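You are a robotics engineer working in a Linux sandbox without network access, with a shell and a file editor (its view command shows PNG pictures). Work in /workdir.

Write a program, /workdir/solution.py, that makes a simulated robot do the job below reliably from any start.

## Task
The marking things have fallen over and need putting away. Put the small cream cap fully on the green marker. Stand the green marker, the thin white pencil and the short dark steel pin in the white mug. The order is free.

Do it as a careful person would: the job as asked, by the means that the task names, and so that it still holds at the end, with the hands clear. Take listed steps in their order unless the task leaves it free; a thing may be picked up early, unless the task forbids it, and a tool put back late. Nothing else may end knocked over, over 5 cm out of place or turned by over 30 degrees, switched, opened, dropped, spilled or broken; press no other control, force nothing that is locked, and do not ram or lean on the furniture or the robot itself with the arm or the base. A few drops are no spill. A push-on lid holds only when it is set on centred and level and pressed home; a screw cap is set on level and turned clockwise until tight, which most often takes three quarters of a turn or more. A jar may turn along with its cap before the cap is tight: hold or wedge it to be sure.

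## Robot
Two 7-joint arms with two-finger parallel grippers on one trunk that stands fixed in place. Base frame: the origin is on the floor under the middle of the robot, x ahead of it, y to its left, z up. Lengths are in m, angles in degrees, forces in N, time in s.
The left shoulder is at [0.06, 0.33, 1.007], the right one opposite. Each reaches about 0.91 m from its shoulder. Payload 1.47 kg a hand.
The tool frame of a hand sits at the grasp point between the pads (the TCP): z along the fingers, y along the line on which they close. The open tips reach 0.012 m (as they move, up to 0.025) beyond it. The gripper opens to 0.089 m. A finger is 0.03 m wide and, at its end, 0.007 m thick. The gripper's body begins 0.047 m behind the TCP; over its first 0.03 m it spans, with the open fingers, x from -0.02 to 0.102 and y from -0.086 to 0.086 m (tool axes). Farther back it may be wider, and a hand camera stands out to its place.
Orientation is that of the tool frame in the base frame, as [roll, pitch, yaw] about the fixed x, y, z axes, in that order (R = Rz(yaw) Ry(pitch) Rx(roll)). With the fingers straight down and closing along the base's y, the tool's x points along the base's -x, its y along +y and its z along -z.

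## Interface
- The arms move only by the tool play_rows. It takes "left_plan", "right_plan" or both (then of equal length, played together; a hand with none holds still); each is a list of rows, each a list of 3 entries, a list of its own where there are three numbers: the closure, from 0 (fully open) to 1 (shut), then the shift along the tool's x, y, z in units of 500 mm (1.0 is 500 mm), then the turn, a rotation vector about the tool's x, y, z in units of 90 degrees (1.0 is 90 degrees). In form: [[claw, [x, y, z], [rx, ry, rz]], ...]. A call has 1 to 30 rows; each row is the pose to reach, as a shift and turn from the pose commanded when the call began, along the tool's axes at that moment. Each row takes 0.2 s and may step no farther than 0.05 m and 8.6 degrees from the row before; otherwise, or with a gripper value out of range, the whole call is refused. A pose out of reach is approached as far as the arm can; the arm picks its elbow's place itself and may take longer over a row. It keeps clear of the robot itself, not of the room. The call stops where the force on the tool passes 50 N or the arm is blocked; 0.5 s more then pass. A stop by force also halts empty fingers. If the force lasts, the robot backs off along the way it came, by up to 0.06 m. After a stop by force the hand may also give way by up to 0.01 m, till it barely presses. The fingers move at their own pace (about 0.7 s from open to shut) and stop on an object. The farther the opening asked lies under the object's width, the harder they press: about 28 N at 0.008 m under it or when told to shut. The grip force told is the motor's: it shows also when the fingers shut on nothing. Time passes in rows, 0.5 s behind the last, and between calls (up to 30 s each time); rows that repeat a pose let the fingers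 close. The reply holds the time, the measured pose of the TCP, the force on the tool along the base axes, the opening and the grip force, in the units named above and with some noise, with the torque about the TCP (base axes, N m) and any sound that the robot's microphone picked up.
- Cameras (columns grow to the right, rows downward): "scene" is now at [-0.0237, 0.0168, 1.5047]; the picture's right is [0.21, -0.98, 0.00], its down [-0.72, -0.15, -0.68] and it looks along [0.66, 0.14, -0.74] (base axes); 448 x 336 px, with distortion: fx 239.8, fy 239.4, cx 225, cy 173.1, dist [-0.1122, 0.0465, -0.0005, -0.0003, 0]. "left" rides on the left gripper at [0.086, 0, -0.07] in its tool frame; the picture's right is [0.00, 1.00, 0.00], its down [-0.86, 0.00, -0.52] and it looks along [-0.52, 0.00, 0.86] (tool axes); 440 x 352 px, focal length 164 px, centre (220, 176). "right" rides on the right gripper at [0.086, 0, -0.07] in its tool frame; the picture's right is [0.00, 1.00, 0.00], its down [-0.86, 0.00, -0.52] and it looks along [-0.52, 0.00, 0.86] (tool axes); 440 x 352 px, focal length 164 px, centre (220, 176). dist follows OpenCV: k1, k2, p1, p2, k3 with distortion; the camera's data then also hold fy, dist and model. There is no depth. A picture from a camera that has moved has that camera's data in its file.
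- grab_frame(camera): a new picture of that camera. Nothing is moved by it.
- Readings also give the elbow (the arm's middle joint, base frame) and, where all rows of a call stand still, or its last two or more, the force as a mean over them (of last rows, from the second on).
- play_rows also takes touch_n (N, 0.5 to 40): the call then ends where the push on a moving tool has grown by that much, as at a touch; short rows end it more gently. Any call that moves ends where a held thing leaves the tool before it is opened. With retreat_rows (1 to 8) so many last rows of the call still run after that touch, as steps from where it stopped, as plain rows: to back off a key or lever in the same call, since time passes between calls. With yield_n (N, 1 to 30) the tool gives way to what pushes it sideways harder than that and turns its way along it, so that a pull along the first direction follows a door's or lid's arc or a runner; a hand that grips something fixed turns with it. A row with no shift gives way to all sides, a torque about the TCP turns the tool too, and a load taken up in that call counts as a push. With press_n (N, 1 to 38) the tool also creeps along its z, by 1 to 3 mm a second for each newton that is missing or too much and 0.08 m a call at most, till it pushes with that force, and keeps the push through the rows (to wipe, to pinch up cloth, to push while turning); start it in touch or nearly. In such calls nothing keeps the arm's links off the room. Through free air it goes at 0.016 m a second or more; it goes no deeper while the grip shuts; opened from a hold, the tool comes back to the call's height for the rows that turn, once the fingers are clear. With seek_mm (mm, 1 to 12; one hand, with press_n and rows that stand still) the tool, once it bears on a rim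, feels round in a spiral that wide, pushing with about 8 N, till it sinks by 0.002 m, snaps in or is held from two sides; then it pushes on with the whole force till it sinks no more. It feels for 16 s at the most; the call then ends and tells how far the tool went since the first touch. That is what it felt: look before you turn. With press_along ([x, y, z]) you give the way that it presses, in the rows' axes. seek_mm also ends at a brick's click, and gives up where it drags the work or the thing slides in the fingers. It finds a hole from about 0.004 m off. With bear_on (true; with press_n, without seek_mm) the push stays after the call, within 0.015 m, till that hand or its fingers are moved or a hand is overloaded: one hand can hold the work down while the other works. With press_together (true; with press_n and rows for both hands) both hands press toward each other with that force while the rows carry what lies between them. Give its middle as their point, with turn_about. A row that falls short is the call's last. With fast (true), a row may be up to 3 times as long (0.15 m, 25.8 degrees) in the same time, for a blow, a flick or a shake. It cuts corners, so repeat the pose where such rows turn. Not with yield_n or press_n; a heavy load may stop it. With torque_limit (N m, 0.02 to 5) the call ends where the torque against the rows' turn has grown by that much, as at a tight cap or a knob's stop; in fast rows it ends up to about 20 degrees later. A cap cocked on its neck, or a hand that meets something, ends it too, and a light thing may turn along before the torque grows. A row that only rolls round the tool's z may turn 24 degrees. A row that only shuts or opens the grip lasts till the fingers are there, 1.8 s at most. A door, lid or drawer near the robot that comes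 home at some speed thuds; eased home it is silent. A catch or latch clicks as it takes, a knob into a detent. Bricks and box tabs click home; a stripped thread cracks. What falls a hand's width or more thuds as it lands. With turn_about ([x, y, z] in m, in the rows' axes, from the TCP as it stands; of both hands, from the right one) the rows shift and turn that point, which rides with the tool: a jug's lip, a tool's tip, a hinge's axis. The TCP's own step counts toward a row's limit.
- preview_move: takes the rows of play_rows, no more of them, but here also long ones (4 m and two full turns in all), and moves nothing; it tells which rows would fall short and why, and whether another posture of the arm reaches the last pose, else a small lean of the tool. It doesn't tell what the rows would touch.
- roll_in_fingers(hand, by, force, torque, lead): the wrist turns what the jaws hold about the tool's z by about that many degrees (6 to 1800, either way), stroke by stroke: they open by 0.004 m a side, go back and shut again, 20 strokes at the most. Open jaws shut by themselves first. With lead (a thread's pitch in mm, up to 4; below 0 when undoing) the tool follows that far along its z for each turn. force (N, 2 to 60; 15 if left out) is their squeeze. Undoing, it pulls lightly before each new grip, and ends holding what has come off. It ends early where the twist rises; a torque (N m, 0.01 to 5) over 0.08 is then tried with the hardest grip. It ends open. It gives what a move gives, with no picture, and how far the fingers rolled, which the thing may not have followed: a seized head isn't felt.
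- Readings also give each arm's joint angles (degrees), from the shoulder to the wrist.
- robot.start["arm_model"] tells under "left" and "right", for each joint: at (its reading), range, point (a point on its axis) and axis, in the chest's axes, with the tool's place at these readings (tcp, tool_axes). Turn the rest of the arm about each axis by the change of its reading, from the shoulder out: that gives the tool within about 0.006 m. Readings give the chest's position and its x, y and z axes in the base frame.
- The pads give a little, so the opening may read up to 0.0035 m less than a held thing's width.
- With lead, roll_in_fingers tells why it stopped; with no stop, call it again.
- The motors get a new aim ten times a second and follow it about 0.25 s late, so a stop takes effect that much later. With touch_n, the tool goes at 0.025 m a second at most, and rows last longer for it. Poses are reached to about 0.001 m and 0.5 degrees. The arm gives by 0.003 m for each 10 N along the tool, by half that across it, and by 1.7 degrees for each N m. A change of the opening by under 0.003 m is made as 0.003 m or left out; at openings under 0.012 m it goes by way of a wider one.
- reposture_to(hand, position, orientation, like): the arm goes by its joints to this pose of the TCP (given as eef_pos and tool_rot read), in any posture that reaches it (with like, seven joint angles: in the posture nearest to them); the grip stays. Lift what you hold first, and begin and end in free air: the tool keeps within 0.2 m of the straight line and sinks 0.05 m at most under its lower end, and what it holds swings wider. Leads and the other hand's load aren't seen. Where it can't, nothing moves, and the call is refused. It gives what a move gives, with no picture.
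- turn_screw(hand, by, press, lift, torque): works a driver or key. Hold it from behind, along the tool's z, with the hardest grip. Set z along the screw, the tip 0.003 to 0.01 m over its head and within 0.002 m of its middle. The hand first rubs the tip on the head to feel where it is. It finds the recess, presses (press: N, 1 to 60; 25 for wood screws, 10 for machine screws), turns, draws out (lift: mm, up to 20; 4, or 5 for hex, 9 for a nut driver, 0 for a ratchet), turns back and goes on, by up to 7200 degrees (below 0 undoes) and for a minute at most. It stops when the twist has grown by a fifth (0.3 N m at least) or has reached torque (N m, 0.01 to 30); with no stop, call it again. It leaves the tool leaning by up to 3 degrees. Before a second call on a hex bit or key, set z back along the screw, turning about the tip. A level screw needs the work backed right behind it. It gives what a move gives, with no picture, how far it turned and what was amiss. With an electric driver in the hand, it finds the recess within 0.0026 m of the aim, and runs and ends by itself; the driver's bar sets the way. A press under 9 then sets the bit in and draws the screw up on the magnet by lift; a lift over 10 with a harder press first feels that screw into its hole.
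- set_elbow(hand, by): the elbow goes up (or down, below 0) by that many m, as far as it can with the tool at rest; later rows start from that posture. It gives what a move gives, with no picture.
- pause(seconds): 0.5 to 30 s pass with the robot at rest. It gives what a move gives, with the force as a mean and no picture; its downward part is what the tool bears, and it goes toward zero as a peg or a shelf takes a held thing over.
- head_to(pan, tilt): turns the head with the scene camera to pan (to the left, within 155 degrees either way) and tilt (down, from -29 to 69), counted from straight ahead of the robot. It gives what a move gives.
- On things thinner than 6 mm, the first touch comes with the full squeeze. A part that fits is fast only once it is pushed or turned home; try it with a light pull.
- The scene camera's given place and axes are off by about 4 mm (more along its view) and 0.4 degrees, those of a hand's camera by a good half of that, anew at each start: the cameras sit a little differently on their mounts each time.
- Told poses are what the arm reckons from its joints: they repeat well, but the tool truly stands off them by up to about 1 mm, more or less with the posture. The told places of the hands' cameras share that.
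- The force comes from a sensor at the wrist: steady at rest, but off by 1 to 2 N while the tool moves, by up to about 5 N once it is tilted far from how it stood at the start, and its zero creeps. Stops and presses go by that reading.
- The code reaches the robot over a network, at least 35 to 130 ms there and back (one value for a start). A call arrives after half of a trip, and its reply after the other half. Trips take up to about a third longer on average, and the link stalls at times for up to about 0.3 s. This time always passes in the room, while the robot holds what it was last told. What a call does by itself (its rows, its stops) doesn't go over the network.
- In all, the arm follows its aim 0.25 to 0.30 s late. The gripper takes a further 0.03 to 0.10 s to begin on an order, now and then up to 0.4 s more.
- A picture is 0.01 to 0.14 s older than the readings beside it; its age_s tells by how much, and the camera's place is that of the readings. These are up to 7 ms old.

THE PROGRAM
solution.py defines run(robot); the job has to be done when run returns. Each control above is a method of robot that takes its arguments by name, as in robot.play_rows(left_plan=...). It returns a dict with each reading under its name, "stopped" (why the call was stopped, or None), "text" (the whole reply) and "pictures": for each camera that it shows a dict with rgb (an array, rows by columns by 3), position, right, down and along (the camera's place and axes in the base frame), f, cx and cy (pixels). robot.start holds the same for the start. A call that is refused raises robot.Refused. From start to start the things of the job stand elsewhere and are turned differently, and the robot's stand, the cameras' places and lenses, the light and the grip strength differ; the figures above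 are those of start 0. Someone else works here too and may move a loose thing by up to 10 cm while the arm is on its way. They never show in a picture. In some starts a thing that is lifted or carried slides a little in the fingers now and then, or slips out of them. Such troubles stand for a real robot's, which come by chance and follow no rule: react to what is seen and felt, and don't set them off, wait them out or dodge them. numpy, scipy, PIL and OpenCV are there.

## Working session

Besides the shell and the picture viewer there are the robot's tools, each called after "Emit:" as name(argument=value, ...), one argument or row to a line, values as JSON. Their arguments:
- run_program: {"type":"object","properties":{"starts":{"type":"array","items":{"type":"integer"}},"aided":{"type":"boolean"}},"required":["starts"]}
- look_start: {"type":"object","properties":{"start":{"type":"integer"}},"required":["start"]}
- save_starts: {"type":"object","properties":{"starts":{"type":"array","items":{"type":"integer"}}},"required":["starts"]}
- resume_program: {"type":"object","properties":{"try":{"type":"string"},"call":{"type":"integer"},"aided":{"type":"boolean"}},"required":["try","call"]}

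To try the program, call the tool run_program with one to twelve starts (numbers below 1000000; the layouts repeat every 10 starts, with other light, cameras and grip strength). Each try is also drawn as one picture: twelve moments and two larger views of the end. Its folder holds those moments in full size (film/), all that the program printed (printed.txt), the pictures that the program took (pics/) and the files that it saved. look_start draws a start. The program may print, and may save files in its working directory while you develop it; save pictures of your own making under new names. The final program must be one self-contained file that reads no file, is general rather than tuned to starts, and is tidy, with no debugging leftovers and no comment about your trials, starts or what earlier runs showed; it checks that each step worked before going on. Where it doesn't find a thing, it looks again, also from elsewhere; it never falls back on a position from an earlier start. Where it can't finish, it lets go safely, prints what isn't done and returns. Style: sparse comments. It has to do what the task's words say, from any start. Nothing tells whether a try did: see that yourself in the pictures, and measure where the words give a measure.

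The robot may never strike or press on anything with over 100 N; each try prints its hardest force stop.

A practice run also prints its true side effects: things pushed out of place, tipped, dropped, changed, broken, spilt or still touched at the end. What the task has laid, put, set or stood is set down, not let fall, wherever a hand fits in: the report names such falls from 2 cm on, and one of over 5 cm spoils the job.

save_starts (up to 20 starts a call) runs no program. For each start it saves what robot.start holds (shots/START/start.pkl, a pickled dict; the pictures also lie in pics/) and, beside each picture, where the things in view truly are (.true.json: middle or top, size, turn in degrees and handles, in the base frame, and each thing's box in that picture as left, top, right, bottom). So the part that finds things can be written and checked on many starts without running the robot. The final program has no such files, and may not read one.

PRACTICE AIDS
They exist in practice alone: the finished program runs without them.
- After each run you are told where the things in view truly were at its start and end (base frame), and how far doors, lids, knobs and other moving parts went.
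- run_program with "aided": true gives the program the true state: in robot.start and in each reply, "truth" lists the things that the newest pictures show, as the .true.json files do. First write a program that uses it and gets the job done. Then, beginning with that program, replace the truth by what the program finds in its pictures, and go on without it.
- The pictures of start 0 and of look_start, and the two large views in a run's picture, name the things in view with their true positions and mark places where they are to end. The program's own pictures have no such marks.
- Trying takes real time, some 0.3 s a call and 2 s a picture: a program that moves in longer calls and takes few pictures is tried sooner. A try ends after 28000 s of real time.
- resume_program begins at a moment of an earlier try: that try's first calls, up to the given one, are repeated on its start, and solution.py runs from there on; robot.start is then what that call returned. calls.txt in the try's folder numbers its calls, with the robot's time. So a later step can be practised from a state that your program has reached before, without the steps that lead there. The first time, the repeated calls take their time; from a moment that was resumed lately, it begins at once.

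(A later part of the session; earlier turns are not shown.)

```bash
cd /workdir && ls && wc -l src/* && cat build.sh && cat src/a_geometry.py src/b_arm.py
```

```text
build.sh
dev.py
ed.py
exp1.py
exp2.py
exp3.py
exp4.py
lg.sh
lib.py
pics
rel.sh
res.sh
runs
shots
solution.py
src
src_v1
start0
t1.py
t10.py
t2.py
t3.py
t4.py
t5.py
t6.py
t7.py
t7v.py
t8.py
t9.py
tv.py
tv2.py
v
vdev.py
  160 src/a_geometry.py
  160 src/b_arm.py
  371 src/c_vision.py
  648 src/d_job.py
  111 src/e_dev.py
    4 src/z_main.py
 1454 total
#!/bin/bash
cd /workdir
if [ "$1" = final ]; then cat src/a_geometry.py src/b_arm.py src/c_vision.py src/d_job.py src/z_main.py > solution.py
else cat src/a_geometry.py src/b_arm.py src/c_vision.py src/d_job.py $1 src/e_dev.py > solution.py; fi
python -c "import ast;ast.parse(open('solution.py').read())" && wc -l solution.py
"""Caps the green marker and stands it, the pencil and the steel pin in the mug."""
from collections import Counter, defaultdict
from dataclasses import dataclass
from functools import lru_cache, partial
from itertools import product

import cv2
import numpy as np
from scipy import ndimage
from scipy.spatial.transform import Rotation

X, Y, Z = np.eye(3)

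OPEN = 0.089
TIP = 0.0248  # how far the nearly shut fingertips reach beyond the TCP
CAMERA = np.array([0.086, 0, -0.07])
CAMERA_AXES = np.array([[0, 1, 0], [-0.8558, 0, -0.5173], [-0.5173, 0, 0.8558]])
LENGTH = {"pin": 0.095, "pencil": 0.146, "marker": 0.141, "capped marker": 0.164, "cap": 0.055}
RADIUS = {"pin": 0.005, "pencil": 0.0037, "marker": 0.0065, "capped marker": 0.007, "cap": 0.007}
JAWS = {kind: 2 * radius + (0.02 if kind == "cap" else 0.014) for kind, radius in RADIUS.items()}
SEAT = 0.032  # how far the cap goes over the marker's tip
LEAN = {"pin": 15, "pencil": 4, "capped marker": 7}  # steep enough not to slide in the mug
RELEASE = {"pin": JAWS["pin"], "pencil": 0.045, "capped marker": 0.045}
# Where things are gripped, from their foot. The rib near the cap's end must stay clear of the pads: it hangs on them.
HOLDS = {"pin": [0.091], "pencil": [0.12, 0.11], "capped marker": [0.121, 0.114], "marker": [0.068, 0.06], "cap": [0.04]}
MUG_HEIGHT, MUG_FLOOR, MUG_INNER, MUG_OUTER, MUG_HANDLE = 0.080, 0.004, 0.038, 0.043, 0.076
GAP = 0.014  # between tip and cap while they are lined up
RISE = (MUG_HEIGHT + 0.03) * Z  # from the mug's floor to clear above its rim
# Where the hands look the table over from, as (x, y to their own side, tilt); later sets if something is missing.
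VIEWS = [[(0.44, 0.19, 35), (0.44, 0.05, 35), (0.5, 0.11, 50)], [(0.38, 0.12, 15), (0.56, 0.06, 40)],
         [(0.42, 0.3, 25), (0.56, 0.26, 45)]]
EASY = np.array([14, -43, -18, 125, -4, 61, -21.0])  # a posture far from the ends of all joints
MUG_MATCH, STOOD_MATCH = 0.34, 0.22
PATIENCE = 8


def unit(v):
    return np.asarray(v, float) / np.linalg.norm(v)


def turn(axis, degrees):
    return Rotation.from_rotvec(unit(axis) * np.radians(degrees)).as_matrix()


def swing(a, b):
    """The smallest rotation that takes direction a to b."""
    axis = np.cross(a, b)
    if np.linalg.norm(axis) < 1e-9:
        return np.eye(3) if a @ b > 0 else turn(np.cross(a, [0.3, 0.5, 0.8]), 180)
    return turn(axis, angle(a, b))


def angle(a, b):
    return np.degrees(np.arctan2(np.linalg.norm(np.cross(a, b)), np.dot(a, b)))


def heading(v):
    return np.degrees(np.arctan2(v[1], v[0]))


def toward(degrees):
    return np.array([np.cos(np.radians(degrees)), np.sin(np.radians(degrees)), 0.0])


def flat(v):
    return np.asarray(v) * [1, 1, 0]


def aim(yaw, tilt=0.0):
    """Fingers down with the camera on the side `yaw`, then raised toward that side by `tilt`."""
    return turn(Z, yaw) @ turn(Y, -tilt) @ np.diag([1.0, -1.0, -1.0])


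@dataclass
class Pose:
    p: np.ndarray
    R: np.ndarray

    def moved(self, shift):
        return Pose(self.p + shift, self.R)

    def to_base(self, points):
        return points @ self.R.T + self.p


@dataclass
class Rod:
    """A thin thing. Its foot is the pencil's point, the marker's butt or the cap's mouth."""
    kind: str
    foot: np.ndarray
    up: np.ndarray

    def at(self, s):
        return self.foot + np.multiply.outer(s, self.up)

    @property
    def top(self):
        return self.at(LENGTH[self.kind])

    @property
    def middle(self):
        return self.at(LENGTH[self.kind] / 2)

    @property
    def upright(self):
        return abs(self.up[2]) > 0.7

    def points(self):
        return self.at(np.linspace(0, LENGTH[self.kind], 16))

    def flipped(self):
        return Rod(self.kind, self.top, -self.up)

    def in_tool(self, pose):
        return Rod(self.kind, pose.R.T @ (self.foot - pose.p), pose.R.T @ self.up)

    def in_base(self, pose):
        return Rod(self.kind, pose.to_base(self.foot), pose.R @ self.up)

    def distance(self, points):
        return segment_distance(points, self.foot, self.top) - RADIUS[self.kind]


def segment_distance(points, a, b):
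    t = np.clip((points - a) @ (b - a) / ((b - a) @ (b - a)), 0, 1)
    return np.linalg.norm(points - a - t[..., None] * (b - a), axis=-1)


def ring_distance(points, centre, inner, outer, height):
    """Distance to a tube that stands at `centre`."""
    d = points - centre
    r = np.hypot(d[..., 0], d[..., 1])
    side, above = np.maximum(r - outer, inner - r), d[..., 2] - height
    return np.hypot(np.maximum(side, 0), np.maximum(above, 0)) + np.minimum(np.maximum(side, above), 0)


def hand_boxes(opening):
    """The hand as boxes in its tool frame: (x from, x to, y from, y to, z from, z to)."""
    w = opening / 2
    tip = TIP if opening < 0.06 else 0.015
    boxes = [(-0.022, 0.022, -0.045, 0.045, -0.075, -0.047), (-0.038, 0.038, -0.052, 0.052, -0.2, -0.075),
             (0.03, 0.103, -0.016, 0.016, -0.1, -0.052)]
    for s in (-1, 1):
        boxes += [(-0.016, 0.016, s * w, s * (w + 0.008), tip - 0.025, tip),
                  (-0.016, 0.016, s * w, s * (w + 0.017), tip - 0.05, tip - 0.025),
                  (-0.02, 0.02, s * w / 2, s * (0.05 + 0.8 * w), -0.09, tip - 0.05)]
    return boxes


@lru_cache(maxsize=64)
def hand_points(opening):
    points = []
    for box in hand_boxes(opening):
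        spans = [np.linspace(a, b, 2 + int(abs(b - a) / 0.022)) for a, b in zip(box[::2], box[1::2])]
        points += product(*spans)
    # The offset wrist joint may hang out to any side.
    points += [0.12 * toward(a) - 0.25 * Z for a in range(0, 360, 30)]
    return np.array(points)


class Setback(Exception):
    """A step did not work; look again and try anew."""


class NotFound(Setback):
    pass


class Arm:
    def __init__(self, robot, state, side):
        self.robot, self.state, self.side = robot, state, side
        self.sign = 1 if side == "left" else -1
        self.model = {name: np.array(value) for name, value in robot.start["arm_model"][side].items()}
        self.shoulder = state["chest position"] + self.model["point"][0]
        self.asked = self.read("opening")
        self.load = None
        self.heard = ""
        self.shifts = []

    def read(self, name):
        return self.state[f"{self.side}_{name}"]

    @property
    def pose(self):
        R = Rotation.from_euler("xyz", self.read("tool_rot"), degrees=True).as_matrix()
        return Pose(np.array(self.read("eef_pos")), R)

    @property
    def held(self):
        return self.load.in_base(self.pose)

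    def outline(self):
        points = hand_points(self.read("opening"))
        return points if self.load is None else np.vstack([points, self.load.points()])

    def picture(self, reply):
        data, opening = reply["pictures"][self.side], self.read("opening")
        if opening > 0.085 and len(self.shifts) < 3:
            self.shifts.append(camera_shift(Picture(data, self.pose, opening), opening))
        return Picture(data, self.pose, opening, np.median(self.shifts or [np.zeros(3)], axis=0))

    def look(self):
        return self.picture(self.robot.grab_frame(camera=self.side))

    def distance(self, points, pose=None):
        """From this arm as it stands, or as it would with the hand at `pose`."""
        elbow = np.array(self.read("elbow")) if pose is None else self.shoulder + [0.15, 0, 0.25]
        pose = pose or self.pose
        wrist = pose.to_base(-0.25 * Z)
        parts = [(pose.p, pose.to_base(-0.06 * Z), 0.03), (pose.to_base(-0.08 * Z), wrist, 0.06),
                 (pose.to_base(-0.08 * Z), pose.to_base(CAMERA), 0.025), (wrist, elbow, 0.09),
                 (pose.to_base(-0.05 * Z + 0.05 * Y), pose.to_base(-0.05 * Z - 0.05 * Y), 0.03)]
        if self.load is not None:
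            parts.append((pose.to_base(self.load.foot), pose.to_base(self.load.top), 0.008))
        return np.min([segment_distance(points, a, b) - r for a, b, r in parts], axis=0)

    def spare_reach(self, pose):
        z = pose.R[:, 2]
        d = pose.p - 0.247 * z - self.shoulder
        return 0.64 - np.hypot(d @ z, np.linalg.norm(np.cross(d, z)) - 0.076)

    def untwisted(self, p, z):
        """The orientation with the fingers along z and the last joint near the middle of its range."""
        R = aim(heading(p - self.shoulder), 45)
        return swing(R[:, 2], z) @ R

    def twist(self, pose):
        return heading(self.untwisted(pose.p, pose.R[:, 2]).T @ pose.R[:, 0])

    def posed(self, joints):
        """The tool's pose and the elbow's place at these joint angles."""
        model = self.model
        p, R, elbow = model["tcp"], model["tool_axes"].T, model["point"][3]
        turns = Rotation.from_rotvec(model["axis"] * np.radians(joints - model["at"])[:, None]).as_matrix()
        for k, (T, point) in reversed(list(enumerate(zip(turns, model["point"])))):
            p, R, elbow = T @ (p - point) + point, T @ R, T @ (elbow - point) + point if k < 3 else elbow
        return Pose(p + self.state["chest position"], R), elbow + self.state["chest position"]

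    def reposture(self, joints):
        pose, _ = self.posed(joints)
        orientation = Rotation.from_matrix(pose.R).as_euler("xyz", degrees=True)
        self.take(self.robot.reposture_to(hand=self.side, position=pose.p.tolist(), orientation=orientation.tolist(),
                                          like=joints.tolist()))

    def wound_up(self):
        """Whether shoulder or wrist have flipped over, toward the ends of their ranges."""
        joints = self.read("joint angles")
        return max(abs(joints[0]), abs(joints[2]), abs(joints[4])) > 100 or joints[5] < 0

    def strain(self, pose):
        """0 for an easy pose, 1 and more where the arm is unlikely to get."""
        outward = unit(flat(pose.p - self.shoulder))
        return (max(0, 1 - self.spare_reach(pose) / 0.03) + max(0, abs(self.twist(pose)) - 140) / 25
                + max(0, angle(pose.R[:, 2], unit(outward - 1.5 * Z)) - 50) / 25)

    def line(self, a, b, step=0.035):
        """Poses from a to b, turning the way round that the last joint allows."""
        ta, tb = self.twist(a), self.twist(b)
        za, zb = a.R[:, 2], b.R[:, 2]
        tilt = Rotation.from_matrix(swing(za, zb)).as_rotvec()
        sweep = angle(za, zb) + abs(tb - ta + heading(a.p - self.shoulder) - heading(b.p - self.shoulder))
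        n = int(np.ceil(max(np.linalg.norm(b.p - a.p) / step, sweep / 6.5, 1)))
        poses = []
        for t in np.linspace(0, 1, n + 1)[1:]:
            p = a.p + t * (b.p - a.p)
            z = Rotation.from_rotvec(t * tilt).apply(za)
            poses.append(Pose(p, self.untwisted(p, z) @ turn(Z, ta + t * (tb - ta))))
        return poses

    def play(self, poses, **options):
        """Runs through the poses; tells why the arm stopped early, or None."""
        start = self.pose
        rows, last = [], start
        for pose in poses:
            step = Rotation.from_matrix(last.R.T @ pose.R).as_rotvec()
            n = int(np.ceil(max(np.degrees(np.linalg.norm(step)) / 8, np.linalg.norm(pose.p - last.p) / 0.045, 1)))
            rows += [Pose(last.p + (pose.p - last.p) * k / n, last.R @ Rotation.from_rotvec(step * k / n).as_matrix())
                     for k in range(1, n + 1)]
            last = pose
        turns = [Rotation.from_matrix(start.R.T @ r.R).as_rotvec(degrees=True) for r in rows[:30]]
        count = next((k for k, w in enumerate(turns) if np.linalg.norm(w) > 165), len(turns))
        stopped = self.send([(start.R.T @ (r.p - start.p), w) for r, w in zip(rows[:count], turns)], **options)
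        if stopped or count == len(rows) or np.linalg.norm(self.pose.p - rows[count - 1].p) > 0.02:
            return stopped
        return self.play(rows[count:], **options)

    def send(self, rows, **options):
        closure = float(np.clip(1 - self.asked / OPEN, 0, 1))
        plan = [[closure, (np.asarray(d) / 0.5).tolist(), (np.asarray(w) / 90).tolist()] for d, w in rows]
        return self.take(self.robot.play_rows(**{f"{self.side}_plan": plan}, **options))

    def take(self, reply):
        self.state.update(reply)
        self.heard = str(reply.get("heard", ""))
        return reply["stopped"]

    def slide(self, shift, step=0.02, **options):
        """A straight move from the commanded pose."""
        d = self.pose.R.T @ shift
        n = int(np.clip(np.ceil(np.linalg.norm(d) / step), 1, 30))
        return self.send([(d * k / n, np.zeros(3)) for k in range(1, n + 1)], **options)

    def settle(self, goal):
        for _ in range(2):
            pose = self.pose
            if np.linalg.norm(goal.p - pose.p) > 0.0008 or np.abs(goal.R - pose.R).max() > 0.01:
                self.play([goal])

    def grip(self, opening):
        if opening == self.asked:
            return
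        self.asked = opening
        if opening > 0:
            self.load = None
        self.send([(np.zeros(3), np.zeros(3))] * 3)

    def holds(self, kind):
        return abs(self.read("opening") - 2 * RADIUS[kind]) < 0.0035
```

```bash
cd /workdir && cat src/c_vision.py
```

```text
class Picture:
    """A hand camera's picture, read in log colours at points of the room."""

    def __init__(self, data, pose, opening, shift=np.zeros(3)):
        self.pose, self.eye, self.axes = pose, pose.to_base(CAMERA + shift), CAMERA_AXES @ pose.R.T
        self.f, self.centre = data["f"], np.array([data["cx"], data["cy"]]) - 0.5
        self.whole = np.log(np.asarray(data["rgb"], np.float32) + 10)
        hand = np.zeros(self.whole.shape[:2], np.uint8)
        hand[int(0.81 * len(hand)):] = 1
        for box in hand_boxes(opening)[3:]:
            corners = self.pixels(pose.to_base(np.array(list(product(*np.reshape(box, (3, 2)))))))
            cv2.fillConvexPoly(hand, cv2.convexHull(corners.round().astype(np.int32)), 1)
        self.clear = np.where(hand[..., None], np.nan, self.whole).astype(np.float32)

    def pixels(self, points):
        local = (points - self.eye) @ self.axes.T
        return self.centre + self.f * local[..., :2] / np.maximum(local[..., 2:], 1e-4)

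    def read(self, points, image=None):
        """Colours at the points; NaN where they are out of the picture or behind the hand."""
        image = self.clear if image is None else image
        uv = self.pixels(points).reshape(-1, 2).clip(-9, 9999).astype(np.float32)
        grid = np.pad(uv, ((0, -len(uv) % 1024), (0, 0))).reshape(-1, 1024, 2)
        found = cv2.remap(image, grid, None, cv2.INTER_LINEAR, borderValue=(np.nan,) * 4)
        return found.reshape(-1, 3)[:len(uv)].reshape(points.shape)


def climb(score, start, steps, rounds=5, reach=2):
    """Maximises `score`, which takes many rows of parameters, on ever finer grids."""
    best, steps = np.asarray(start, float), np.asarray(steps, float)
    grid = np.array(list(product(range(-reach, reach + 1), repeat=len(best))))
    for _ in range(rounds):
        tried = best + grid * steps
        scores = score(tried)
        best, steps = tried[np.argmax(scores)], steps / 2
    return best, scores.max()


def camera_shift(picture, opening):
    """How far the camera sits off its told place, from the outline of the open fingertips."""
    w, (x, z), t = opening / 2, (0.015, 0.012), np.linspace(0.15, 0.85, 8)[:, None]
    edges = [([x, w, z], [-x, w, z], [0, -1, 0]), ([x, w, z], [x, w + 0.0074, z], [0, 0, 1]),
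             ([x, w + 0.0074, z], [x, w + 0.0074, z - 0.015], [0, 1, 0])]
    points, outward = (np.vstack([v, v * [1, -1, 1]]) for v in np.hstack(
        [[a + t * np.subtract(b, a), np.tile(n, (len(t), 1))] for a, b, n in edges]))
    light = np.exp(picture.whole / 2)

    def score(shifts):
        near = points - shifts[:, None]
        inner, outer = (picture.read(picture.pose.to_base(near + k * outward), light).mean(-1)
                        for k in (-0.0008, 0.0008))
        return (outer - inner).mean(1)

    return climb(score, np.zeros(3), [0.0015] * 3, reach=5)[0]


# Colours are compared as (darker, bluer, greener) than what lies beside a thing.
TINTS = np.array([[-1 / 3, -1 / 3, -1 / 3], [-1.5, -1.5, 3], [-5, 5, 0]], np.float32)
DARK, WHITE, BLUE, GREEN = (0.42, 0.05, 0), (-0.1, 0.62, 0.3), (0.35, 1.4, 0.75), (0.5, 0.06, 0.72)
SHADED_CREAM, LIT_CREAM = (0.26, -0.38, -0.17), (-0.17, 0.1, 0.08)
# What shows of each thing when it lies: (from, to, radius, colour), measured from its foot.
PARTS = {"pin": [(0, 0.095, 0.005, DARK)],
         "pencil": [(0.015, 0.135, 0.0037, WHITE), (0.005, 0.015, 0.002, DARK), (0.135, 0.146, 0.003, BLUE)],
         "marker": [(0.012, 0.108, 0.0065, GREEN), (0.133, 0.138, 0.0014, DARK)],
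         "capped marker": [(0.012, 0.108, 0.0065, GREEN), (0.111, 0.162, 0.0048, LIT_CREAM)],
         "cap": [(0.002, 0.053, 0.0048, LIT_CREAM)]}
# The same against the grey inside of the mug; None for a part that may show in any colour.
IN_MUG = {"pin": [(0.012, 0.092, 0.005, (0.39, -0.3, -0.2))],
          "pencil": [(0.03, 0.13, 0.0037, None), (0.137, 0.144, 0.003, BLUE)],
          "capped marker": [(0.03, 0.106, 0.0065, (0.25, -0.35, 0.45)), (0.113, 0.158, 0.007, None)]}
SEARCH = np.array([[0.26, 0.86], [-0.42, 0.46]])  # what the hands can reach on a table


def known_mean(values, axis):
    known = ~np.isnan(values)
    count = known.sum(axis)
    return np.where(count > 0, np.where(known, values, 0).sum(axis) / np.maximum(count, 1), np.nan)


def cross_section(picture, centres, ways, radius, image=None):
    """The colour of a round bar through these points, and the colours to its two sides."""
    sight = centres - picture.eye
    across = np.cross(ways, sight)
    across /= np.linalg.norm(across, axis=-1, keepdims=True) + 1e-9
    beside = radius + 0.001 + np.linalg.norm(sight, axis=-1, keepdims=True) / picture.f
    inner = sum(picture.read(centres + k * radius * across, image) for k in (-0.65, 0, 0.65)) / 3
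    return inner, [picture.read(centres + k * beside * across, image) for k in (-1, 1)]


def likeness(contrast, colour):
    tint, size = contrast @ TINTS.T, np.linalg.norm(colour)
    along = tint @ np.float32(colour / size)
    off = np.sqrt(np.maximum((tint * tint).sum(-1) - along * along, 0))
    return np.tanh(np.maximum(along - 0.7 * off, 0) / (0.6 * size))


def evidence(pictures, centres, ways, radius, colour, one_sided=0.2):
    """0 to 1 for each point: how much a bar of that colour shows there. NaN where no picture sees it."""
    found = []
    for picture in pictures:
        inner, sides = cross_section(picture, centres, ways, radius)
        a, b = (likeness(inner - side, colour) for side in sides)
        found.append(np.minimum(a, b) + one_sided * np.abs(a - b))
    return known_mean(np.array(found), 0)


def standing_out(picture, centres, ways, radius, image=None):
    """0 to 1 for each point: how much a bar of any colour shows there."""
    inner, sides = cross_section(picture, centres, ways, radius, image)
    a, b = ((inner - side) @ TINTS.T * [1, 0.7, 0.7] for side in sides)
    return np.tanh(np.sqrt(np.maximum((a * b).sum(-1), 0)) / 0.22)


def average(found, unseen=0.35):
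    return np.where(np.isnan(found), unseen, found).mean(-1)


def agreed(scores):
    """The mean over the views that see a place; of several views, one alone counts half."""
    return np.nansum(scores, 0) / np.maximum((~np.isnan(scores)).sum(0), min(len(scores), 2))


def grid(height, step, window=SEARCH):
    x, y = np.meshgrid(*(np.arange(a, b, step) for a, b in window), indexing="ij")
    return np.dstack([x, y, np.full_like(x, height)])


def around(point, reach):
    return np.add.outer(point[:2], [-reach, reach])


def peaks(scores, count, apart):
    tops = np.argwhere((scores == ndimage.maximum_filter(scores, apart)) & (scores > 0.1))
    return [tuple(k) for k in tops[np.argsort(-scores[tuple(tops.T)])[:count]]]


def table_height(pictures, low, high):
    """The height at which two views agree best."""
    details = [p.clear - cv2.GaussianBlur(p.whole, (0, 0), 5) for p in pictures]

    def agreement(height):
        a, b = (p.read(grid(height, 0.004), image).mean(-1).clip(-0.2, 0.2) for p, image in zip(pictures, details))
        both = ~np.isnan(a + b)
        return np.corrcoef(a[both], b[both])[0, 1] if both.sum() > 2000 else -1

    heights = np.arange(low, high, 0.004)
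    best = heights[np.argmax([agreement(h) for h in heights])]
    return climb(lambda rows: np.array([agreement(h) for h, in rows]), [best], [0.002], 3)[0][0]


def lying_score(pictures, kind, feet, ups):
    feet, ups = feet[:, None], ups[:, None]
    total = weight = 0
    for a, b, radius, colour in PARTS[kind]:
        s = np.linspace(a, b, 2 + int((b - a) / 0.002))[:, None]
        share = np.sqrt(b - a)
        total, weight = total + share * average(evidence(pictures, feet + s * ups, ups, radius, colour)), weight + share
    a, b, radius, colour = PARTS[kind][0]
    beyond = [average(evidence(pictures, feet + s[:, None] * ups, ups, radius, colour), 0)
              for s in (a - np.linspace(0.005, 0.014, 4), b + np.linspace(0.013, 0.022, 4))]
    return total / weight - 0.5 * np.maximum(*beyond)


def fit_lying(pictures, rod, slack=0.004):
    """The best match near `rod`, and its score."""
    half = LENGTH[rod.kind] / 2
    middle, side = rod.middle, np.cross(Z, rod.up)

    def place(rows):
        ups = rod.up * np.cos(rows[:, 2:]) + side * np.sin(rows[:, 2:])
        return middle + rows[:, :1] * rod.up + rows[:, 1:2] * side - half * ups, ups

    def score(rows):
        return lying_score(pictures, rod.kind, *place(rows))

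    rows = np.array(list(product(np.arange(-slack, slack + 0.001, 0.004), (-0.002, 0, 0.002), (-0.05, 0, 0.05))))
    best, top = climb(score, rows[np.argmax(score(rows))], [0.002, 0.0012, 0.025], 4)
    return top, Rod(rod.kind, *(v[0] for v in place(best[None])))


def find_lying(pictures, kind, table, allowed, window=SEARCH):
    a, b, radius, colour = PARTS[kind][0]
    step = 0.002
    points = grid(table + RADIUS[kind], step, window)
    inside, yaws, maps = allowed(points), np.arange(0, 180, 7.5), []
    n = int(min(b - a, 0.07) / step / 2)
    for k, yaw in enumerate(yaws):
        if k % 3 == 0:
            found = np.zeros(inside.shape, np.float32)
            found[inside] = np.nan_to_num(evidence(pictures, points[inside], toward(yaw + 7.5), radius, colour))
        offsets = np.dstack(np.meshgrid(*[np.arange(-n, n + 1.0)] * 2, indexing="ij"))
        line = np.maximum(1 - segment_distance(offsets, -n * toward(yaw)[:2], n * toward(yaw)[:2]), 0)
        maps.append(cv2.filter2D(found, -1, line / line.sum(), borderType=cv2.BORDER_CONSTANT))
    fits = [(0, None)]
    for k in peaks(np.max(maps, 0), 4, 15):
        way = toward(yaws[np.argmax(maps, 0)[k]])
        for up in (way, -way)[:len(PARTS[kind])]:
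            fits.append(fit_lying(pictures, Rod(kind, points[k] - (a + b) / 2 * up, up), 0.032))
    return max(fits, key=lambda fit: fit[0])


def search(score, height, allowed, window):
    """The best place on a level for something round."""
    points = grid(height, 0.003, window)
    inside = allowed(points)
    scores = np.zeros(inside.shape)
    scores[inside] = score(points[inside])
    fits = [climb(score, points[k], [0.0015, 0.0015, 0], 4) for k in peaks(scores, 3, 9)]
    return max(fits, key=lambda fit: fit[1], default=(None, 0))


def find_standing_cap(pictures, table, allowed, window=SEARCH):
    def score(feet):
        found = []
        for picture in pictures:
            sight = feet - picture.eye
            steep = np.abs(sight[:, 2:]) / (np.linalg.norm(sight[:, :2], axis=1, keepdims=True) + 1e-6)
            bulge = 0.006 * steep
            side, ends = (evidence([picture], feet[:, None] + h[..., None] * Z, Z, 0.0068, SHADED_CREAM) for h in
                          (np.linspace(0.002, 0.052, 11) - 0.8 * bulge,
                           (bulge + 0.004) * [-1, -1.5, 1, 1.5] + [0, 0, 0.055, 0.055]))
            seen = average(side) - 0.6 * np.maximum(average(ends[:, :2], 0), average(ends[:, 2:], 0))
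            found.append(np.where((steep[:, 0] < 3.2) & (np.isnan(side).mean(1) < 0.4), seen, np.nan))
        return agreed(found)

    foot, top = search(score, table, allowed, window)
    return top, Rod("cap", foot, Z)


def mouth_darkness(picture, cap):
    """How much darker the middle of the cap's foot end is than the cap's back."""
    spots = 0.002 * np.array([Z, -Z, np.cross(cap.up, Z), np.cross(Z, cap.up), 0 * Z])
    mouth = picture.read(cap.at(np.linspace(-0.003, 0.004, 8))[:, None] + spots).mean((1, 2))
    return np.nan_to_num(np.nanmean(picture.read(cap.at(np.linspace(0.01, 0.04, 8)) + 0.007 * Z)) - mouth).max()


def rim_line(picture, centres):
    """Up to 1 for points all round each mug's rim: how clearly a dark line runs along it there."""
    ring = np.array([toward(a) for a in range(0, 360, 10)])
    points, ways = centres[:, None] + 0.079 * Z + 0.0425 * ring, np.cross(Z, ring)
    sight = points - picture.eye
    step = 1.6 * np.linalg.norm(sight, axis=-1, keepdims=True) / picture.f
    across = np.cross(ways, sight)
    across *= step / np.linalg.norm(across, axis=-1, keepdims=True)

    def light(shift):
        return picture.read(points + shift).mean(-1)

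    line, found = light(0), 0
    for side in (across, -across):
        rise, drift = light(side) - line, light((side + step * ways) / 2) - light((side - step * ways) / 2)
        found += rise / np.sqrt(rise ** 2 + 4 * drift ** 2 + 0.05 ** 2) / 2
    return found


def mug_score(picture, centres):
    """By its dark rim, and its near wall, which is warmer in colour than its inside. NaN where it is out of view."""
    rim, near = centres[:, None] + 0.079 * Z, flat(picture.eye - centres)
    near /= np.linalg.norm(near, axis=1, keepdims=True)
    near = np.stack([near @ turn(Z, a) for a in range(-50, 51, 25)], 1)
    warm = (picture.read(rim + 0.028 * near) - picture.read(rim + 0.041 * near - 0.03 * Z)) @ TINTS[1]
    line = rim_line(picture, centres)
    seen = average(line, 0.2) * (0.5 + 0.5 * average(np.clip(warm / 0.3, 0, 1), 0.5))
    return np.where(np.isnan(line).mean(1) < 0.3, seen, np.nan)


def find_mug(pictures, table, allowed, window=SEARCH):
    """Each view is fitted by itself, as they may differ by more than the rim is wide."""
    points = grid(table, 0.003, window)
    inside = allowed(points)
    maps = np.full((len(pictures), *inside.shape), np.nan)
    maps[:, inside] = [mug_score(picture, points[inside]) for picture in pictures]
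    maps = np.where(np.isnan(maps), np.nan, ndimage.maximum_filter(np.nan_to_num(maps), (1, 3, 3)))
    k = np.unravel_index(np.argmax(agreed(maps)), inside.shape)
    places, scores = zip(*(climb(lambda rows: np.nan_to_num(mug_score(picture, rows)), points[k], [0.002, 0.002, 0])
                           for picture in pictures))
    return agreed(np.where(np.isnan(maps[:, k[0], k[1]]), np.nan, scores)), np.average(places, 0, np.square(scores) + 1e-6)


def wood_margins(pictures, table, rods=()):
    """A function that tells how far inside the bare table top points are (below 0: outside)."""
    step = 0.005
    points = grid(table, step)
    wood = np.zeros(points.shape[:2], bool)
    for picture in pictures:
        tints = picture.read(points) @ TINTS.T
        off = tints - np.median(tints[tints[..., 0] < np.nanpercentile(tints[..., 0], 25)], axis=0)
        wood |= (off[..., 0] < 0.5) & (np.abs(off[..., 1]) < 0.22)
    for rod in rods:
        wood |= rod.distance(points) < 0.012
    wood = ndimage.binary_opening(ndimage.median_filter(wood, 3), iterations=2)
    margins = step * (ndimage.distance_transform_edt(wood) - ndimage.distance_transform_edt(~wood))
    return lambda at: ndimage.map_coordinates(margins, np.moveaxis(at[..., :2] - SEARCH[:, 0], -1, 0) / step,
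                                              order=1, cval=-1)


def fit_held(rod, pose, score, slide, slack, pivot=40):
    """The held rod as it best fits `score`; between flat pads it can only slide and swivel."""
    side = np.cross(pose.R[:, 1], rod.up)
    pad = (pose.to_base(0.018 * Z) - rod.foot) @ rod.up

    def place(rows):
        ups = rod.up * np.cos(rows[:, 2:]) + side * np.sin(rows[:, 2:])
        return rod.at(pad) + rows[:, 1:2] * side + (rows[:, :1] - pad) * ups, ups

    def rated(rows):
        feet, ups = place(rows)
        return score(feet[:, None], ups[:, None]) - np.abs(rows) @ [2, 4, 0.12]

    rows = np.array(list(product(np.arange(-slide, slide + 1e-4, 0.003), np.arange(-slack, slack + 1e-4, 0.002),
                                 np.radians(np.arange(-pivot, pivot + 1, 1.5)))))
    best, top = climb(rated, rows[np.argmax(rated(rows))], [slide / 8, 0.001, 0.015], 4)
    return top, Rod(rod.kind, *(v[0] for v in place(best[None])))


def fit_newcomer(picture, before, rod, pose, length, slide, slack):
    """A held rod whose lowest `length` has come into view since the earlier picture."""
    radius, change = 0.0068 if rod.kind == "cap" else RADIUS[rod.kind], picture.clear - before.clear
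    s = np.linspace(0.011 if rod.kind == "pencil" else 0.001, length, 24)[:, None]

    def score(feet, ups):
        body, beyond = (standing_out(picture, feet + along * ups, ups, radius, change)
                        for along in (s, -np.c_[[0.004, 0.006, 0.009]]))
        return average(body) - 0.25 * average(beyond, 0)

    return fit_held(rod, pose, score, slide, slack)


def fit_held_marker(picture, marker, pose):
    """The marker's front, as the hand with the cap sees it."""
    def score(feet, ups):
        inner, sides = cross_section(picture, feet + np.linspace(0.086, 0.106, 6)[:, None] * ups, ups, 0.0065, picture.whole)
        green = np.tanh(np.minimum(*((inner - side) @ TINTS[2] for side in sides)) / 0.5)
        inner, sides = cross_section(picture, feet + np.c_[[0.135, 0.138]] * ups, ups, 0.001, picture.whole)
        dark = np.tanh(np.minimum(*((inner - side) @ TINTS[0] for side in sides)) / 0.8)
        return (average(green, 0) + average(dark, 0)) / 2

    return fit_held(marker, pose, score, 0.012, 0.004, 30)


def leanings(kind):
    """Feet and directions for all the ways that the thing can lean in the mug, from the mug's base."""
    reach = MUG_INNER - RADIUS[kind]
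    feet = [r * reach * toward(a) for r, step in ((0, 360), (0.35, 45), (0.7, 15), (1, 15)) for a in range(0, 360, step)]
    feet, rests = np.moveaxis(list(product(feet, [reach * toward(a) for a in range(0, 360, 6)])), 1, 0)
    height = np.minimum(np.sqrt(LENGTH[kind] ** 2 - ((rests - feet) ** 2).sum(1)), MUG_HEIGHT - MUG_FLOOR)
    ups = rests - feet + height[:, None] * Z
    return (feet + MUG_FLOOR * Z)[:, None], (ups / np.linalg.norm(ups, axis=1, keepdims=True))[:, None]


def find_in_mug(pictures, mug, kind, expected=None):
    feet, ups = leanings(kind)
    parts, weights = [], []
    for a, b, radius, colour in IN_MUG[kind]:
        points, found = feet + np.linspace(a, b, 3 + int((b - a) / 0.006))[:, None] * ups, []
        for picture in pictures:
            eye = picture.eye - mug
            rise = np.maximum(MUG_HEIGHT - points[..., 2:], 0) / (eye[2] - points[..., 2:])
            hidden = (rise[..., 0] > 0) & (np.linalg.norm(flat(points + rise * (eye - points)), axis=-1) > 0.036)
            seen = (standing_out(picture, mug + points, ups, radius) if colour is None else
                    evidence([picture], mug + points, ups, radius, colour, 0.35))
            found.append(np.where(hidden, np.nan, seen ** 2))
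        found = np.hstack(found)
        parts.append(np.nansum(found, 1) / (0.8 * (~np.isnan(found)).sum(1) + 0.2 * found.shape[1]))
        weights.append(1 if colour else 0.5)
    scores = np.exp(np.average(np.log(np.add(parts, 0.02)), 0, weights))
    off = 0 if expected is None else expected.distance(feet + np.c_[[0, LENGTH[kind]]] * ups).sum(1)
    best = np.argmax(scores - 2 * off)
    return scores.max(), Rod(kind, feet[best, 0], ups[best, 0])
```

```bash
cd /workdir && sed -n 1,330p src/d_job.py
```

```text
def cheapest(options):
    return min(options, key=lambda option: option[0])


def short_of(value, wanted):
    """0 where the value is as large as wanted, 1 where it is down to nothing."""
    return max(0.0, 1 - value / wanted)


class Job:
    def __init__(self, robot):
        self.robot = robot
        self.state = dict(robot.start)
        self.left, self.right = self.arms = [Arm(robot, self.state, side) for side in ("left", "right")]
        self.table = table_height([arm.picture(robot.start) for arm in self.arms],
                                  0.55, min(arm.pose.p[2] for arm in self.arms) - 0.1)
        self.table_felt = False
        self.margin = self.mug = self.home = None
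        self.lying = {}
        self.stood = {}  # measured from the mug's base
        self.mistaken = defaultdict(list)
        self.capped = False

    def other(self, arm):
        return self.right if arm is self.left else self.left

    # ---- free space and travel

    def clearance(self, points, skip=None):
        """Distance to what is known to be there, the table aside."""
        found = [np.ones(points.shape[:-1])]
        found += [rod.distance(points) for rod in self.lying.values() if rod.kind != skip]
        if self.mug is not None:
            found.append(ring_distance(points, self.mug, MUG_INNER, MUG_OUTER, MUG_HEIGHT))
            found += [rod.distance(points - self.mug) for rod in self.stood.values()]
        return np.min(found, axis=0)

    def leeway(self, points):
        """Distance to the space round the mug that its handle or what leans in it may take up."""
        if self.mug is None:
            return np.ones(points.shape[:-1])
        height = max([0.07] + [LENGTH[kind] + MUG_FLOOR for kind in self.stood if kind != "pin"])
        return ring_distance(points, self.mug, -1, MUG_HANDLE, height)

    def room(self, arm, poses):
        outline = arm.outline()
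        points = np.array([pose.to_base(outline) for pose in poses])
        return np.array([self.clearance(points).min(1), self.leeway(points).min(1) + 0.005,
                         points[..., 2].min(1) - self.table, self.other(arm).distance(points).min(1)])

    def lifted_clear(self, arm, pose):
        raised = [pose.moved(h * Z) for h in np.arange(0, 0.13, 0.02)]
        return raised[np.argmax(np.minimum(self.room(arm, raised)[:3].min(0), 0.015))]

    def route(self, arm, goal):
        """The lowest way to the goal that keeps clear of everything."""
        start = arm.pose
        wanted = np.minimum(self.room(arm, [start, goal]).min(1) - 0.002, 0.02)[:, None]
        ways = [[start, goal]]
        for lift, back in product(np.arange(0, 0.2, 0.03), (0, 0.06)):
            height = max(start.p[2], goal.p[2]) + lift
            vias = [Pose(flat(end.p) + height * Z - back * unit(flat(end.p - arm.shoulder)), end.R)
                    for end in (start, goal)]
            ways.append([start] + vias + [goal])
        best = None
        for way in ways:
            legs = [(a, b) for a, b in zip(way, way[1:]) if np.linalg.norm(a.p - b.p) > 0.001 or a.R is not b.R]
            dense = [pose for a, b in legs for pose in arm.line(a, b, 0.012)] or [goal]
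            lack = (wanted - self.room(arm, dense)).max()
            lack = max(lack, min(0, arm.spare_reach(goal), arm.spare_reach(start)) - min(map(arm.spare_reach, dense)))
            if best is None or lack < best[0]:
                best = lack, [pose for a, b in legs for pose in arm.line(a, b)] or [goal]
            if lack <= 1e-6:
                break
        return best[1]

    def check_loads(self):
        for arm in self.arms:
            if arm.load is not None and not arm.holds(arm.load.kind):
                kind, arm.load = arm.load.kind, None
                raise Setback(f"the {kind} slipped out of the {arm.side} hand")

    def go(self, arm, goal, within=0.006):
        stopped = None
        for attempt in range(4):
            pose = arm.pose
            if np.linalg.norm(pose.p - goal.p) < within and np.abs(pose.R - goal.R).max() < 8 * within:
                return
            if attempt == 3 or "force" in (stopped or ""):
                break
            if attempt == 2:
                self.unwind(arm)
            stopped = arm.play(self.route(arm, goal))
            self.check_loads()
        raise Setback(f"the {arm.side} hand did not get there ({stopped or 'out of reach'})")

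    def make_way(self, arm):
        rest = Pose(np.array([0.42, arm.sign * 0.36, self.table + 0.23]), aim(-arm.sign * 20, 25))
        self.go(arm, rest, 0.03)
        if arm.load is None and arm.wound_up():
            self.unwind(arm)
            self.go(arm, rest, 0.03)

    def unwind(self, arm):
        """Takes the joints back to an easy posture, by the roomiest of many ways."""
        start, (low, high) = np.array(arm.read("joint angles")), arm.model["range"].T
        goal, shares = EASY + 40 * (arm.load is not None) * np.eye(7)[0], np.linspace(0, 1, 25)[1:, None]
        window = np.array([[0.25, -0.55, self.table + 0.1], [0.72, 0.55, self.table + 0.6]])

        def rated(detour):
            way = np.clip(start + shares * (goal - start) + np.sin(np.pi * shares) * detour, low + 2, high - 2)
            poses, elbows = zip(*map(arm.posed, way))
            places = np.array([pose.p for pose in poses])
            return (np.maximum(0.04 - self.room(arm, poses), 0).sum() + np.abs(detour).sum() / 5000
                    + np.maximum(self.table + 0.15 - np.array(elbows)[:, 2], 0).sum()
                    + 0.2 * np.abs(places - places.clip(*window)).sum()), way

        random, best = np.random.default_rng(0), np.zeros(7)
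        for spread in (40, 25, 12):
            best = min([best, *(best + random.normal(0, spread, (40, 7)))], key=lambda detour: rated(detour)[0])
        for joints in rated(best)[1][2::3]:
            try:
                arm.reposture(joints)
            except self.robot.Refused:
                continue
            self.check_loads()

    # ---- looking

    def view(self, arm, pose):
        self.go(arm, self.lifted_clear(arm, pose), 0.03)
        return arm.look()

    def overview(self, places):
        pictures = []
        for arm in sorted(self.arms, key=lambda a: -a.pose.p[2]):
            self.make_way(arm)
            arm.grip(OPEN)
        for arm in self.arms:
            for x, y, tilt in places:
                place = np.array([x, arm.sign * y, self.table + 0.19])
                pictures.append(self.view(arm, Pose(place, aim(-arm.sign * 10, tilt))))
            self.make_way(arm)
        return pictures

    def plausible(self, kind, points):
        free = self.margin(points) > (-0.06 if kind == "mug" else -0.02)
        for place in self.mistaken[kind]:
            free &= np.linalg.norm(flat(points - place), axis=-1) > 0.04
        return free

    def find(self, pictures, kind, window=SEARCH):
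        """How well the likeliest place on the table matches the thing, and the thing at that place."""
        def allowed(points):
            free, points = self.plausible(kind, points), flat(points)
            if self.mug is not None:
                free &= np.linalg.norm(points - flat(self.mug), axis=-1) > MUG_OUTER
            for rod in self.lying.values():
                free &= (rod.kind == kind) | (rod.distance(points + rod.foot[2] * Z) > 0.003)
            return free

        fits = [find_standing_cap(pictures, self.table, allowed, window)] if kind == "cap" else []
        if not fits or fits[0][0] < 0.7:
            fits.append(find_lying(pictures, kind, self.table, allowed, window))
        return max(fits, key=lambda fit: fit[0])

    def level(self, pictures):
        """Refines the table's height by where the views of a lying thing cross."""
        for kind, picture in product(("marker", "pencil", "pin"), pictures):
            score, rod = self.find([picture], kind)
            if score > 0.55:
                sight, rises = rod.middle - picture.eye, np.arange(-0.016, 0.016, 0.001)
                feet = rod.foot + rises[:, None] * sight / sight[2]
                self.table += rises[np.argmax(lying_score(pictures, kind, feet, np.tile(rod.up, (len(feet), 1))))]
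                return

    def sought(self):
        kinds = ["capped marker", "pencil", "pin"] if self.capped else ["marker", "pencil", "pin", "cap"]
        return [kind for kind in kinds if kind not in self.stood and kind not in self.lying]

    def survey(self):
        """Looks the table over for the mug and for all that is not in it, from more places if need be."""
        for count, places in enumerate(VIEWS):
            pictures = self.overview(places)
            if self.margin is None:
                self.margin = wood_margins(pictures, self.table)
                self.level(pictures)
            if count == 0:
                self.lying, first, mug = {}, pictures, None
            if mug is None:
                score, found = find_mug(pictures, self.table, partial(self.plausible, "mug"))
                if score > MUG_MATCH:
                    self.mug = mug = found
            for kind in self.sought():
                score, rod = self.find(pictures, kind)
                if score > 0.42:
                    self.lying[kind] = rod
            if mug is not None and set(self.sought()) & set(IN_MUG):
                self.stood.update(self.look_in_mug(self.sought()))
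            if mug is not None and not self.sought():
                break
            self.mistaken.clear()
        if self.home is None and self.lying:
            self.margin = wood_margins(first, self.table, self.lying.values())
            self.home = flat(np.mean([rod.middle for rod in self.lying.values()], axis=0))

    def locate_mug(self, pictures):
        score, mug = find_mug(pictures, self.table, lambda points: self.margin(points) > -0.06, around(self.mug, 0.06))
        if score < MUG_MATCH:
            self.mistaken["mug"].append(self.mug)
        if score < MUG_MATCH or np.linalg.norm(mug - self.mug) > 0.02:
            raise Setback("the mug is not where it was")
        return mug

    def look_in_mug(self, kinds):
        """Those of the things that are seen standing in the mug."""
        arm = min(self.arms, key=lambda a: np.linalg.norm(a.shoulder - self.mug))
        self.make_way(self.other(arm))
        self.make_way(arm)
        arm.grip(OPEN)
        yaw = heading(self.mug - arm.shoulder)
        R = aim(yaw, 45)
        pictures = [self.view(arm, Pose(self.mug + 0.32 * Z - 0.11 * toward(yaw + side) - R @ CAMERA, R))
                    for side in (-60, 0, 60)]
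        self.make_way(arm)
        self.mug = self.locate_mug(pictures)
        fits = {kind: find_in_mug(pictures, self.mug, kind) for kind in kinds if kind in IN_MUG}
        return {kind: rod for kind, (score, rod) in fits.items() if score > STOOD_MATCH}

    def inspect(self, arm, rod, yaw):
        """Finds the thing anew from close by."""
        R = aim(yaw)
        offsets = [0.08 * R[:, 1], -0.08 * R[:, 1]] if rod.upright else [-0.05 * R[:, 0]]
        pictures = [self.view(arm, Pose(flat(rod.middle) + (self.table + 0.11) * Z + d, R)) for d in offsets]
        score, found = self.find(pictures, rod.kind, around(rod.middle, 0.13))
        if score < 0.55:
            self.mistaken[rod.kind].append(rod.middle)
            raise Setback(f"the {rod.kind} is not where it seemed to be")
        self.lying[rod.kind] = found
        if np.linalg.norm(found.middle - rod.middle) > 0.03 or found.upright != rod.upright:
            raise Setback(f"the {rod.kind} has moved")
        if found.kind == "cap" and not found.upright:
            self.lying["cap"] = self.mouth_first(arm, found)

    def mouth_first(self, arm, cap):
        """Looks at both ends of the lying cap to tell which is the mouth."""
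        ends = cap, cap.flipped()
        views = [[Pose(cap.middle + 0.18 * Z - 0.14 * end.up - R @ CAMERA, R) for end in ends]
                 for R in (aim(heading(cap.up) + a, 15) for a in (90, -90))]
        views = min(views, key=lambda pair: abs(arm.twist(pair[0])))
        return ends[np.argmax([mouth_darkness(self.view(arm, pose), end) for pose, end in zip(views, ends)])]

    def confirm(self, arm, rod):
        """Makes sure that the thing is still under the fingers."""
        picture = arm.look()
        if rod.upright:
            score, _ = find_standing_cap([picture], self.table, lambda p: p[..., 2] > 0, around(rod.foot, 0.006))
        else:
            score, _ = fit_lying([picture], rod)
        if score < 0.3:
            raise Setback(f"the {rod.kind} has moved")

    # ---- picking up and putting down

    def hand_cost(self, arm, pose, kind):
        points, other = pose.to_base(hand_points(JAWS[kind])), self.other(arm)
        return (max(arm.strain(pose), arm.strain(pose.moved(0.03 * Z))) + 0.3 * np.linalg.norm(pose.p - arm.shoulder)
                + 1.25 * short_of(self.clearance(points, kind).min(), 0.01)
                + 0.4 * min(short_of(self.leeway(points).min(), 0.01), 2)
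                + (other.load is not None and short_of(other.distance(points).min(), 0.04)))

    def grasp_from_above(self, rod, s, way):
        return Pose(flat(rod.at(s)) + (self.table + TIP + 0.001) * Z, aim(heading(way)))

    def grasps(self, rod):
        """The grasps that suit the thing's next step, with the camera over the end that is to go up."""
        arms = {"cap": [self.right], "marker": [self.left]}.get(rod.kind, self.arms)
        if rod.upright:
            for yaw, tilt in product(range(0, 360, 15), (0, 20)):
                R = aim(yaw, tilt)
                pose = Pose(flat(rod.foot) + (self.table + 0.035) * Z - 0.018 * R[:, 2], R)
                yield self.hand_cost(self.right, pose, "cap") + tilt / 50 + abs(yaw - 90) / 900, self.right, pose
            return
        for one, s, arm in product([rod, rod.flipped()] if rod.kind == "pin" else [rod], HOLDS[rod.kind], arms):
            pose = self.grasp_from_above(one, s, one.up)
            cost = self.hand_cost(arm, pose, rod.kind) + 3 * abs(s - HOLDS[rod.kind][0])
            if rod.kind in IN_MUG and self.mug is not None:
                cost += 3 * max(0, np.linalg.norm(flat(self.mug - arm.shoulder)) - 0.7)
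            yield cost + abs(arm.twist(pose)) / 1000, arm, pose

    def any_grasps(self, rod):
        free = [arm for arm in self.arms if arm.load is None]
        for share, sense, arm in product(np.linspace(0, 1, 11), (1, -1), free):
            pose = self.grasp_from_above(rod, share * LENGTH[rod.kind], sense * rod.up)
            yield self.hand_cost(arm, pose, rod.kind) + 0.4 * abs(share - 0.5), arm, pose

    def choose_grasp(self, kind):
        """Arm, pose and the thing to take, and whether that only serves to lay it or a neighbour out better."""
        rod = self.lying[kind]
        options = [(*cheapest(self.grasps(rod)), kind, False)]
        if options[0][0] > 1:
            for near in self.lying.values():
                if not near.upright and near.distance(rod.points()).min() < 0.03:
                    cost, arm, pose = cheapest(self.any_grasps(near))
                    options.append((cost + (0.3 if near is rod else 0.5), arm, pose, near.kind, True))
        return cheapest(options)[1:]

    def pick(self, kind):
        for _ in range(4):
            arm, pose, taken, _ = self.choose_grasp(kind)
            self.clear_for(arm)
            self.inspect(arm, self.lying[taken], heading(pose.R[:, 0]))
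            arm, pose, now, interim = self.choose_grasp(kind)
            if now == taken:
                self.clear_for(arm)
                self.grasp(arm, taken, pose)
                if not interim:
                    return arm
                self.put_down(arm)
        raise Setback(f"found no good grasp of the {kind}")

    def clear_for(self, arm):
        if self.other(arm).load is None:
            self.make_way(self.other(arm))

    def lower(self, arm, goal, doubt, deeper, up=Z):
        """Goes down till it touches, slowly from `doubt` above the goal; tells how far above that it was."""
        touched = arm.play(arm.line(arm.pose, goal.moved(doubt * up), 0.005), touch_n=4)
```

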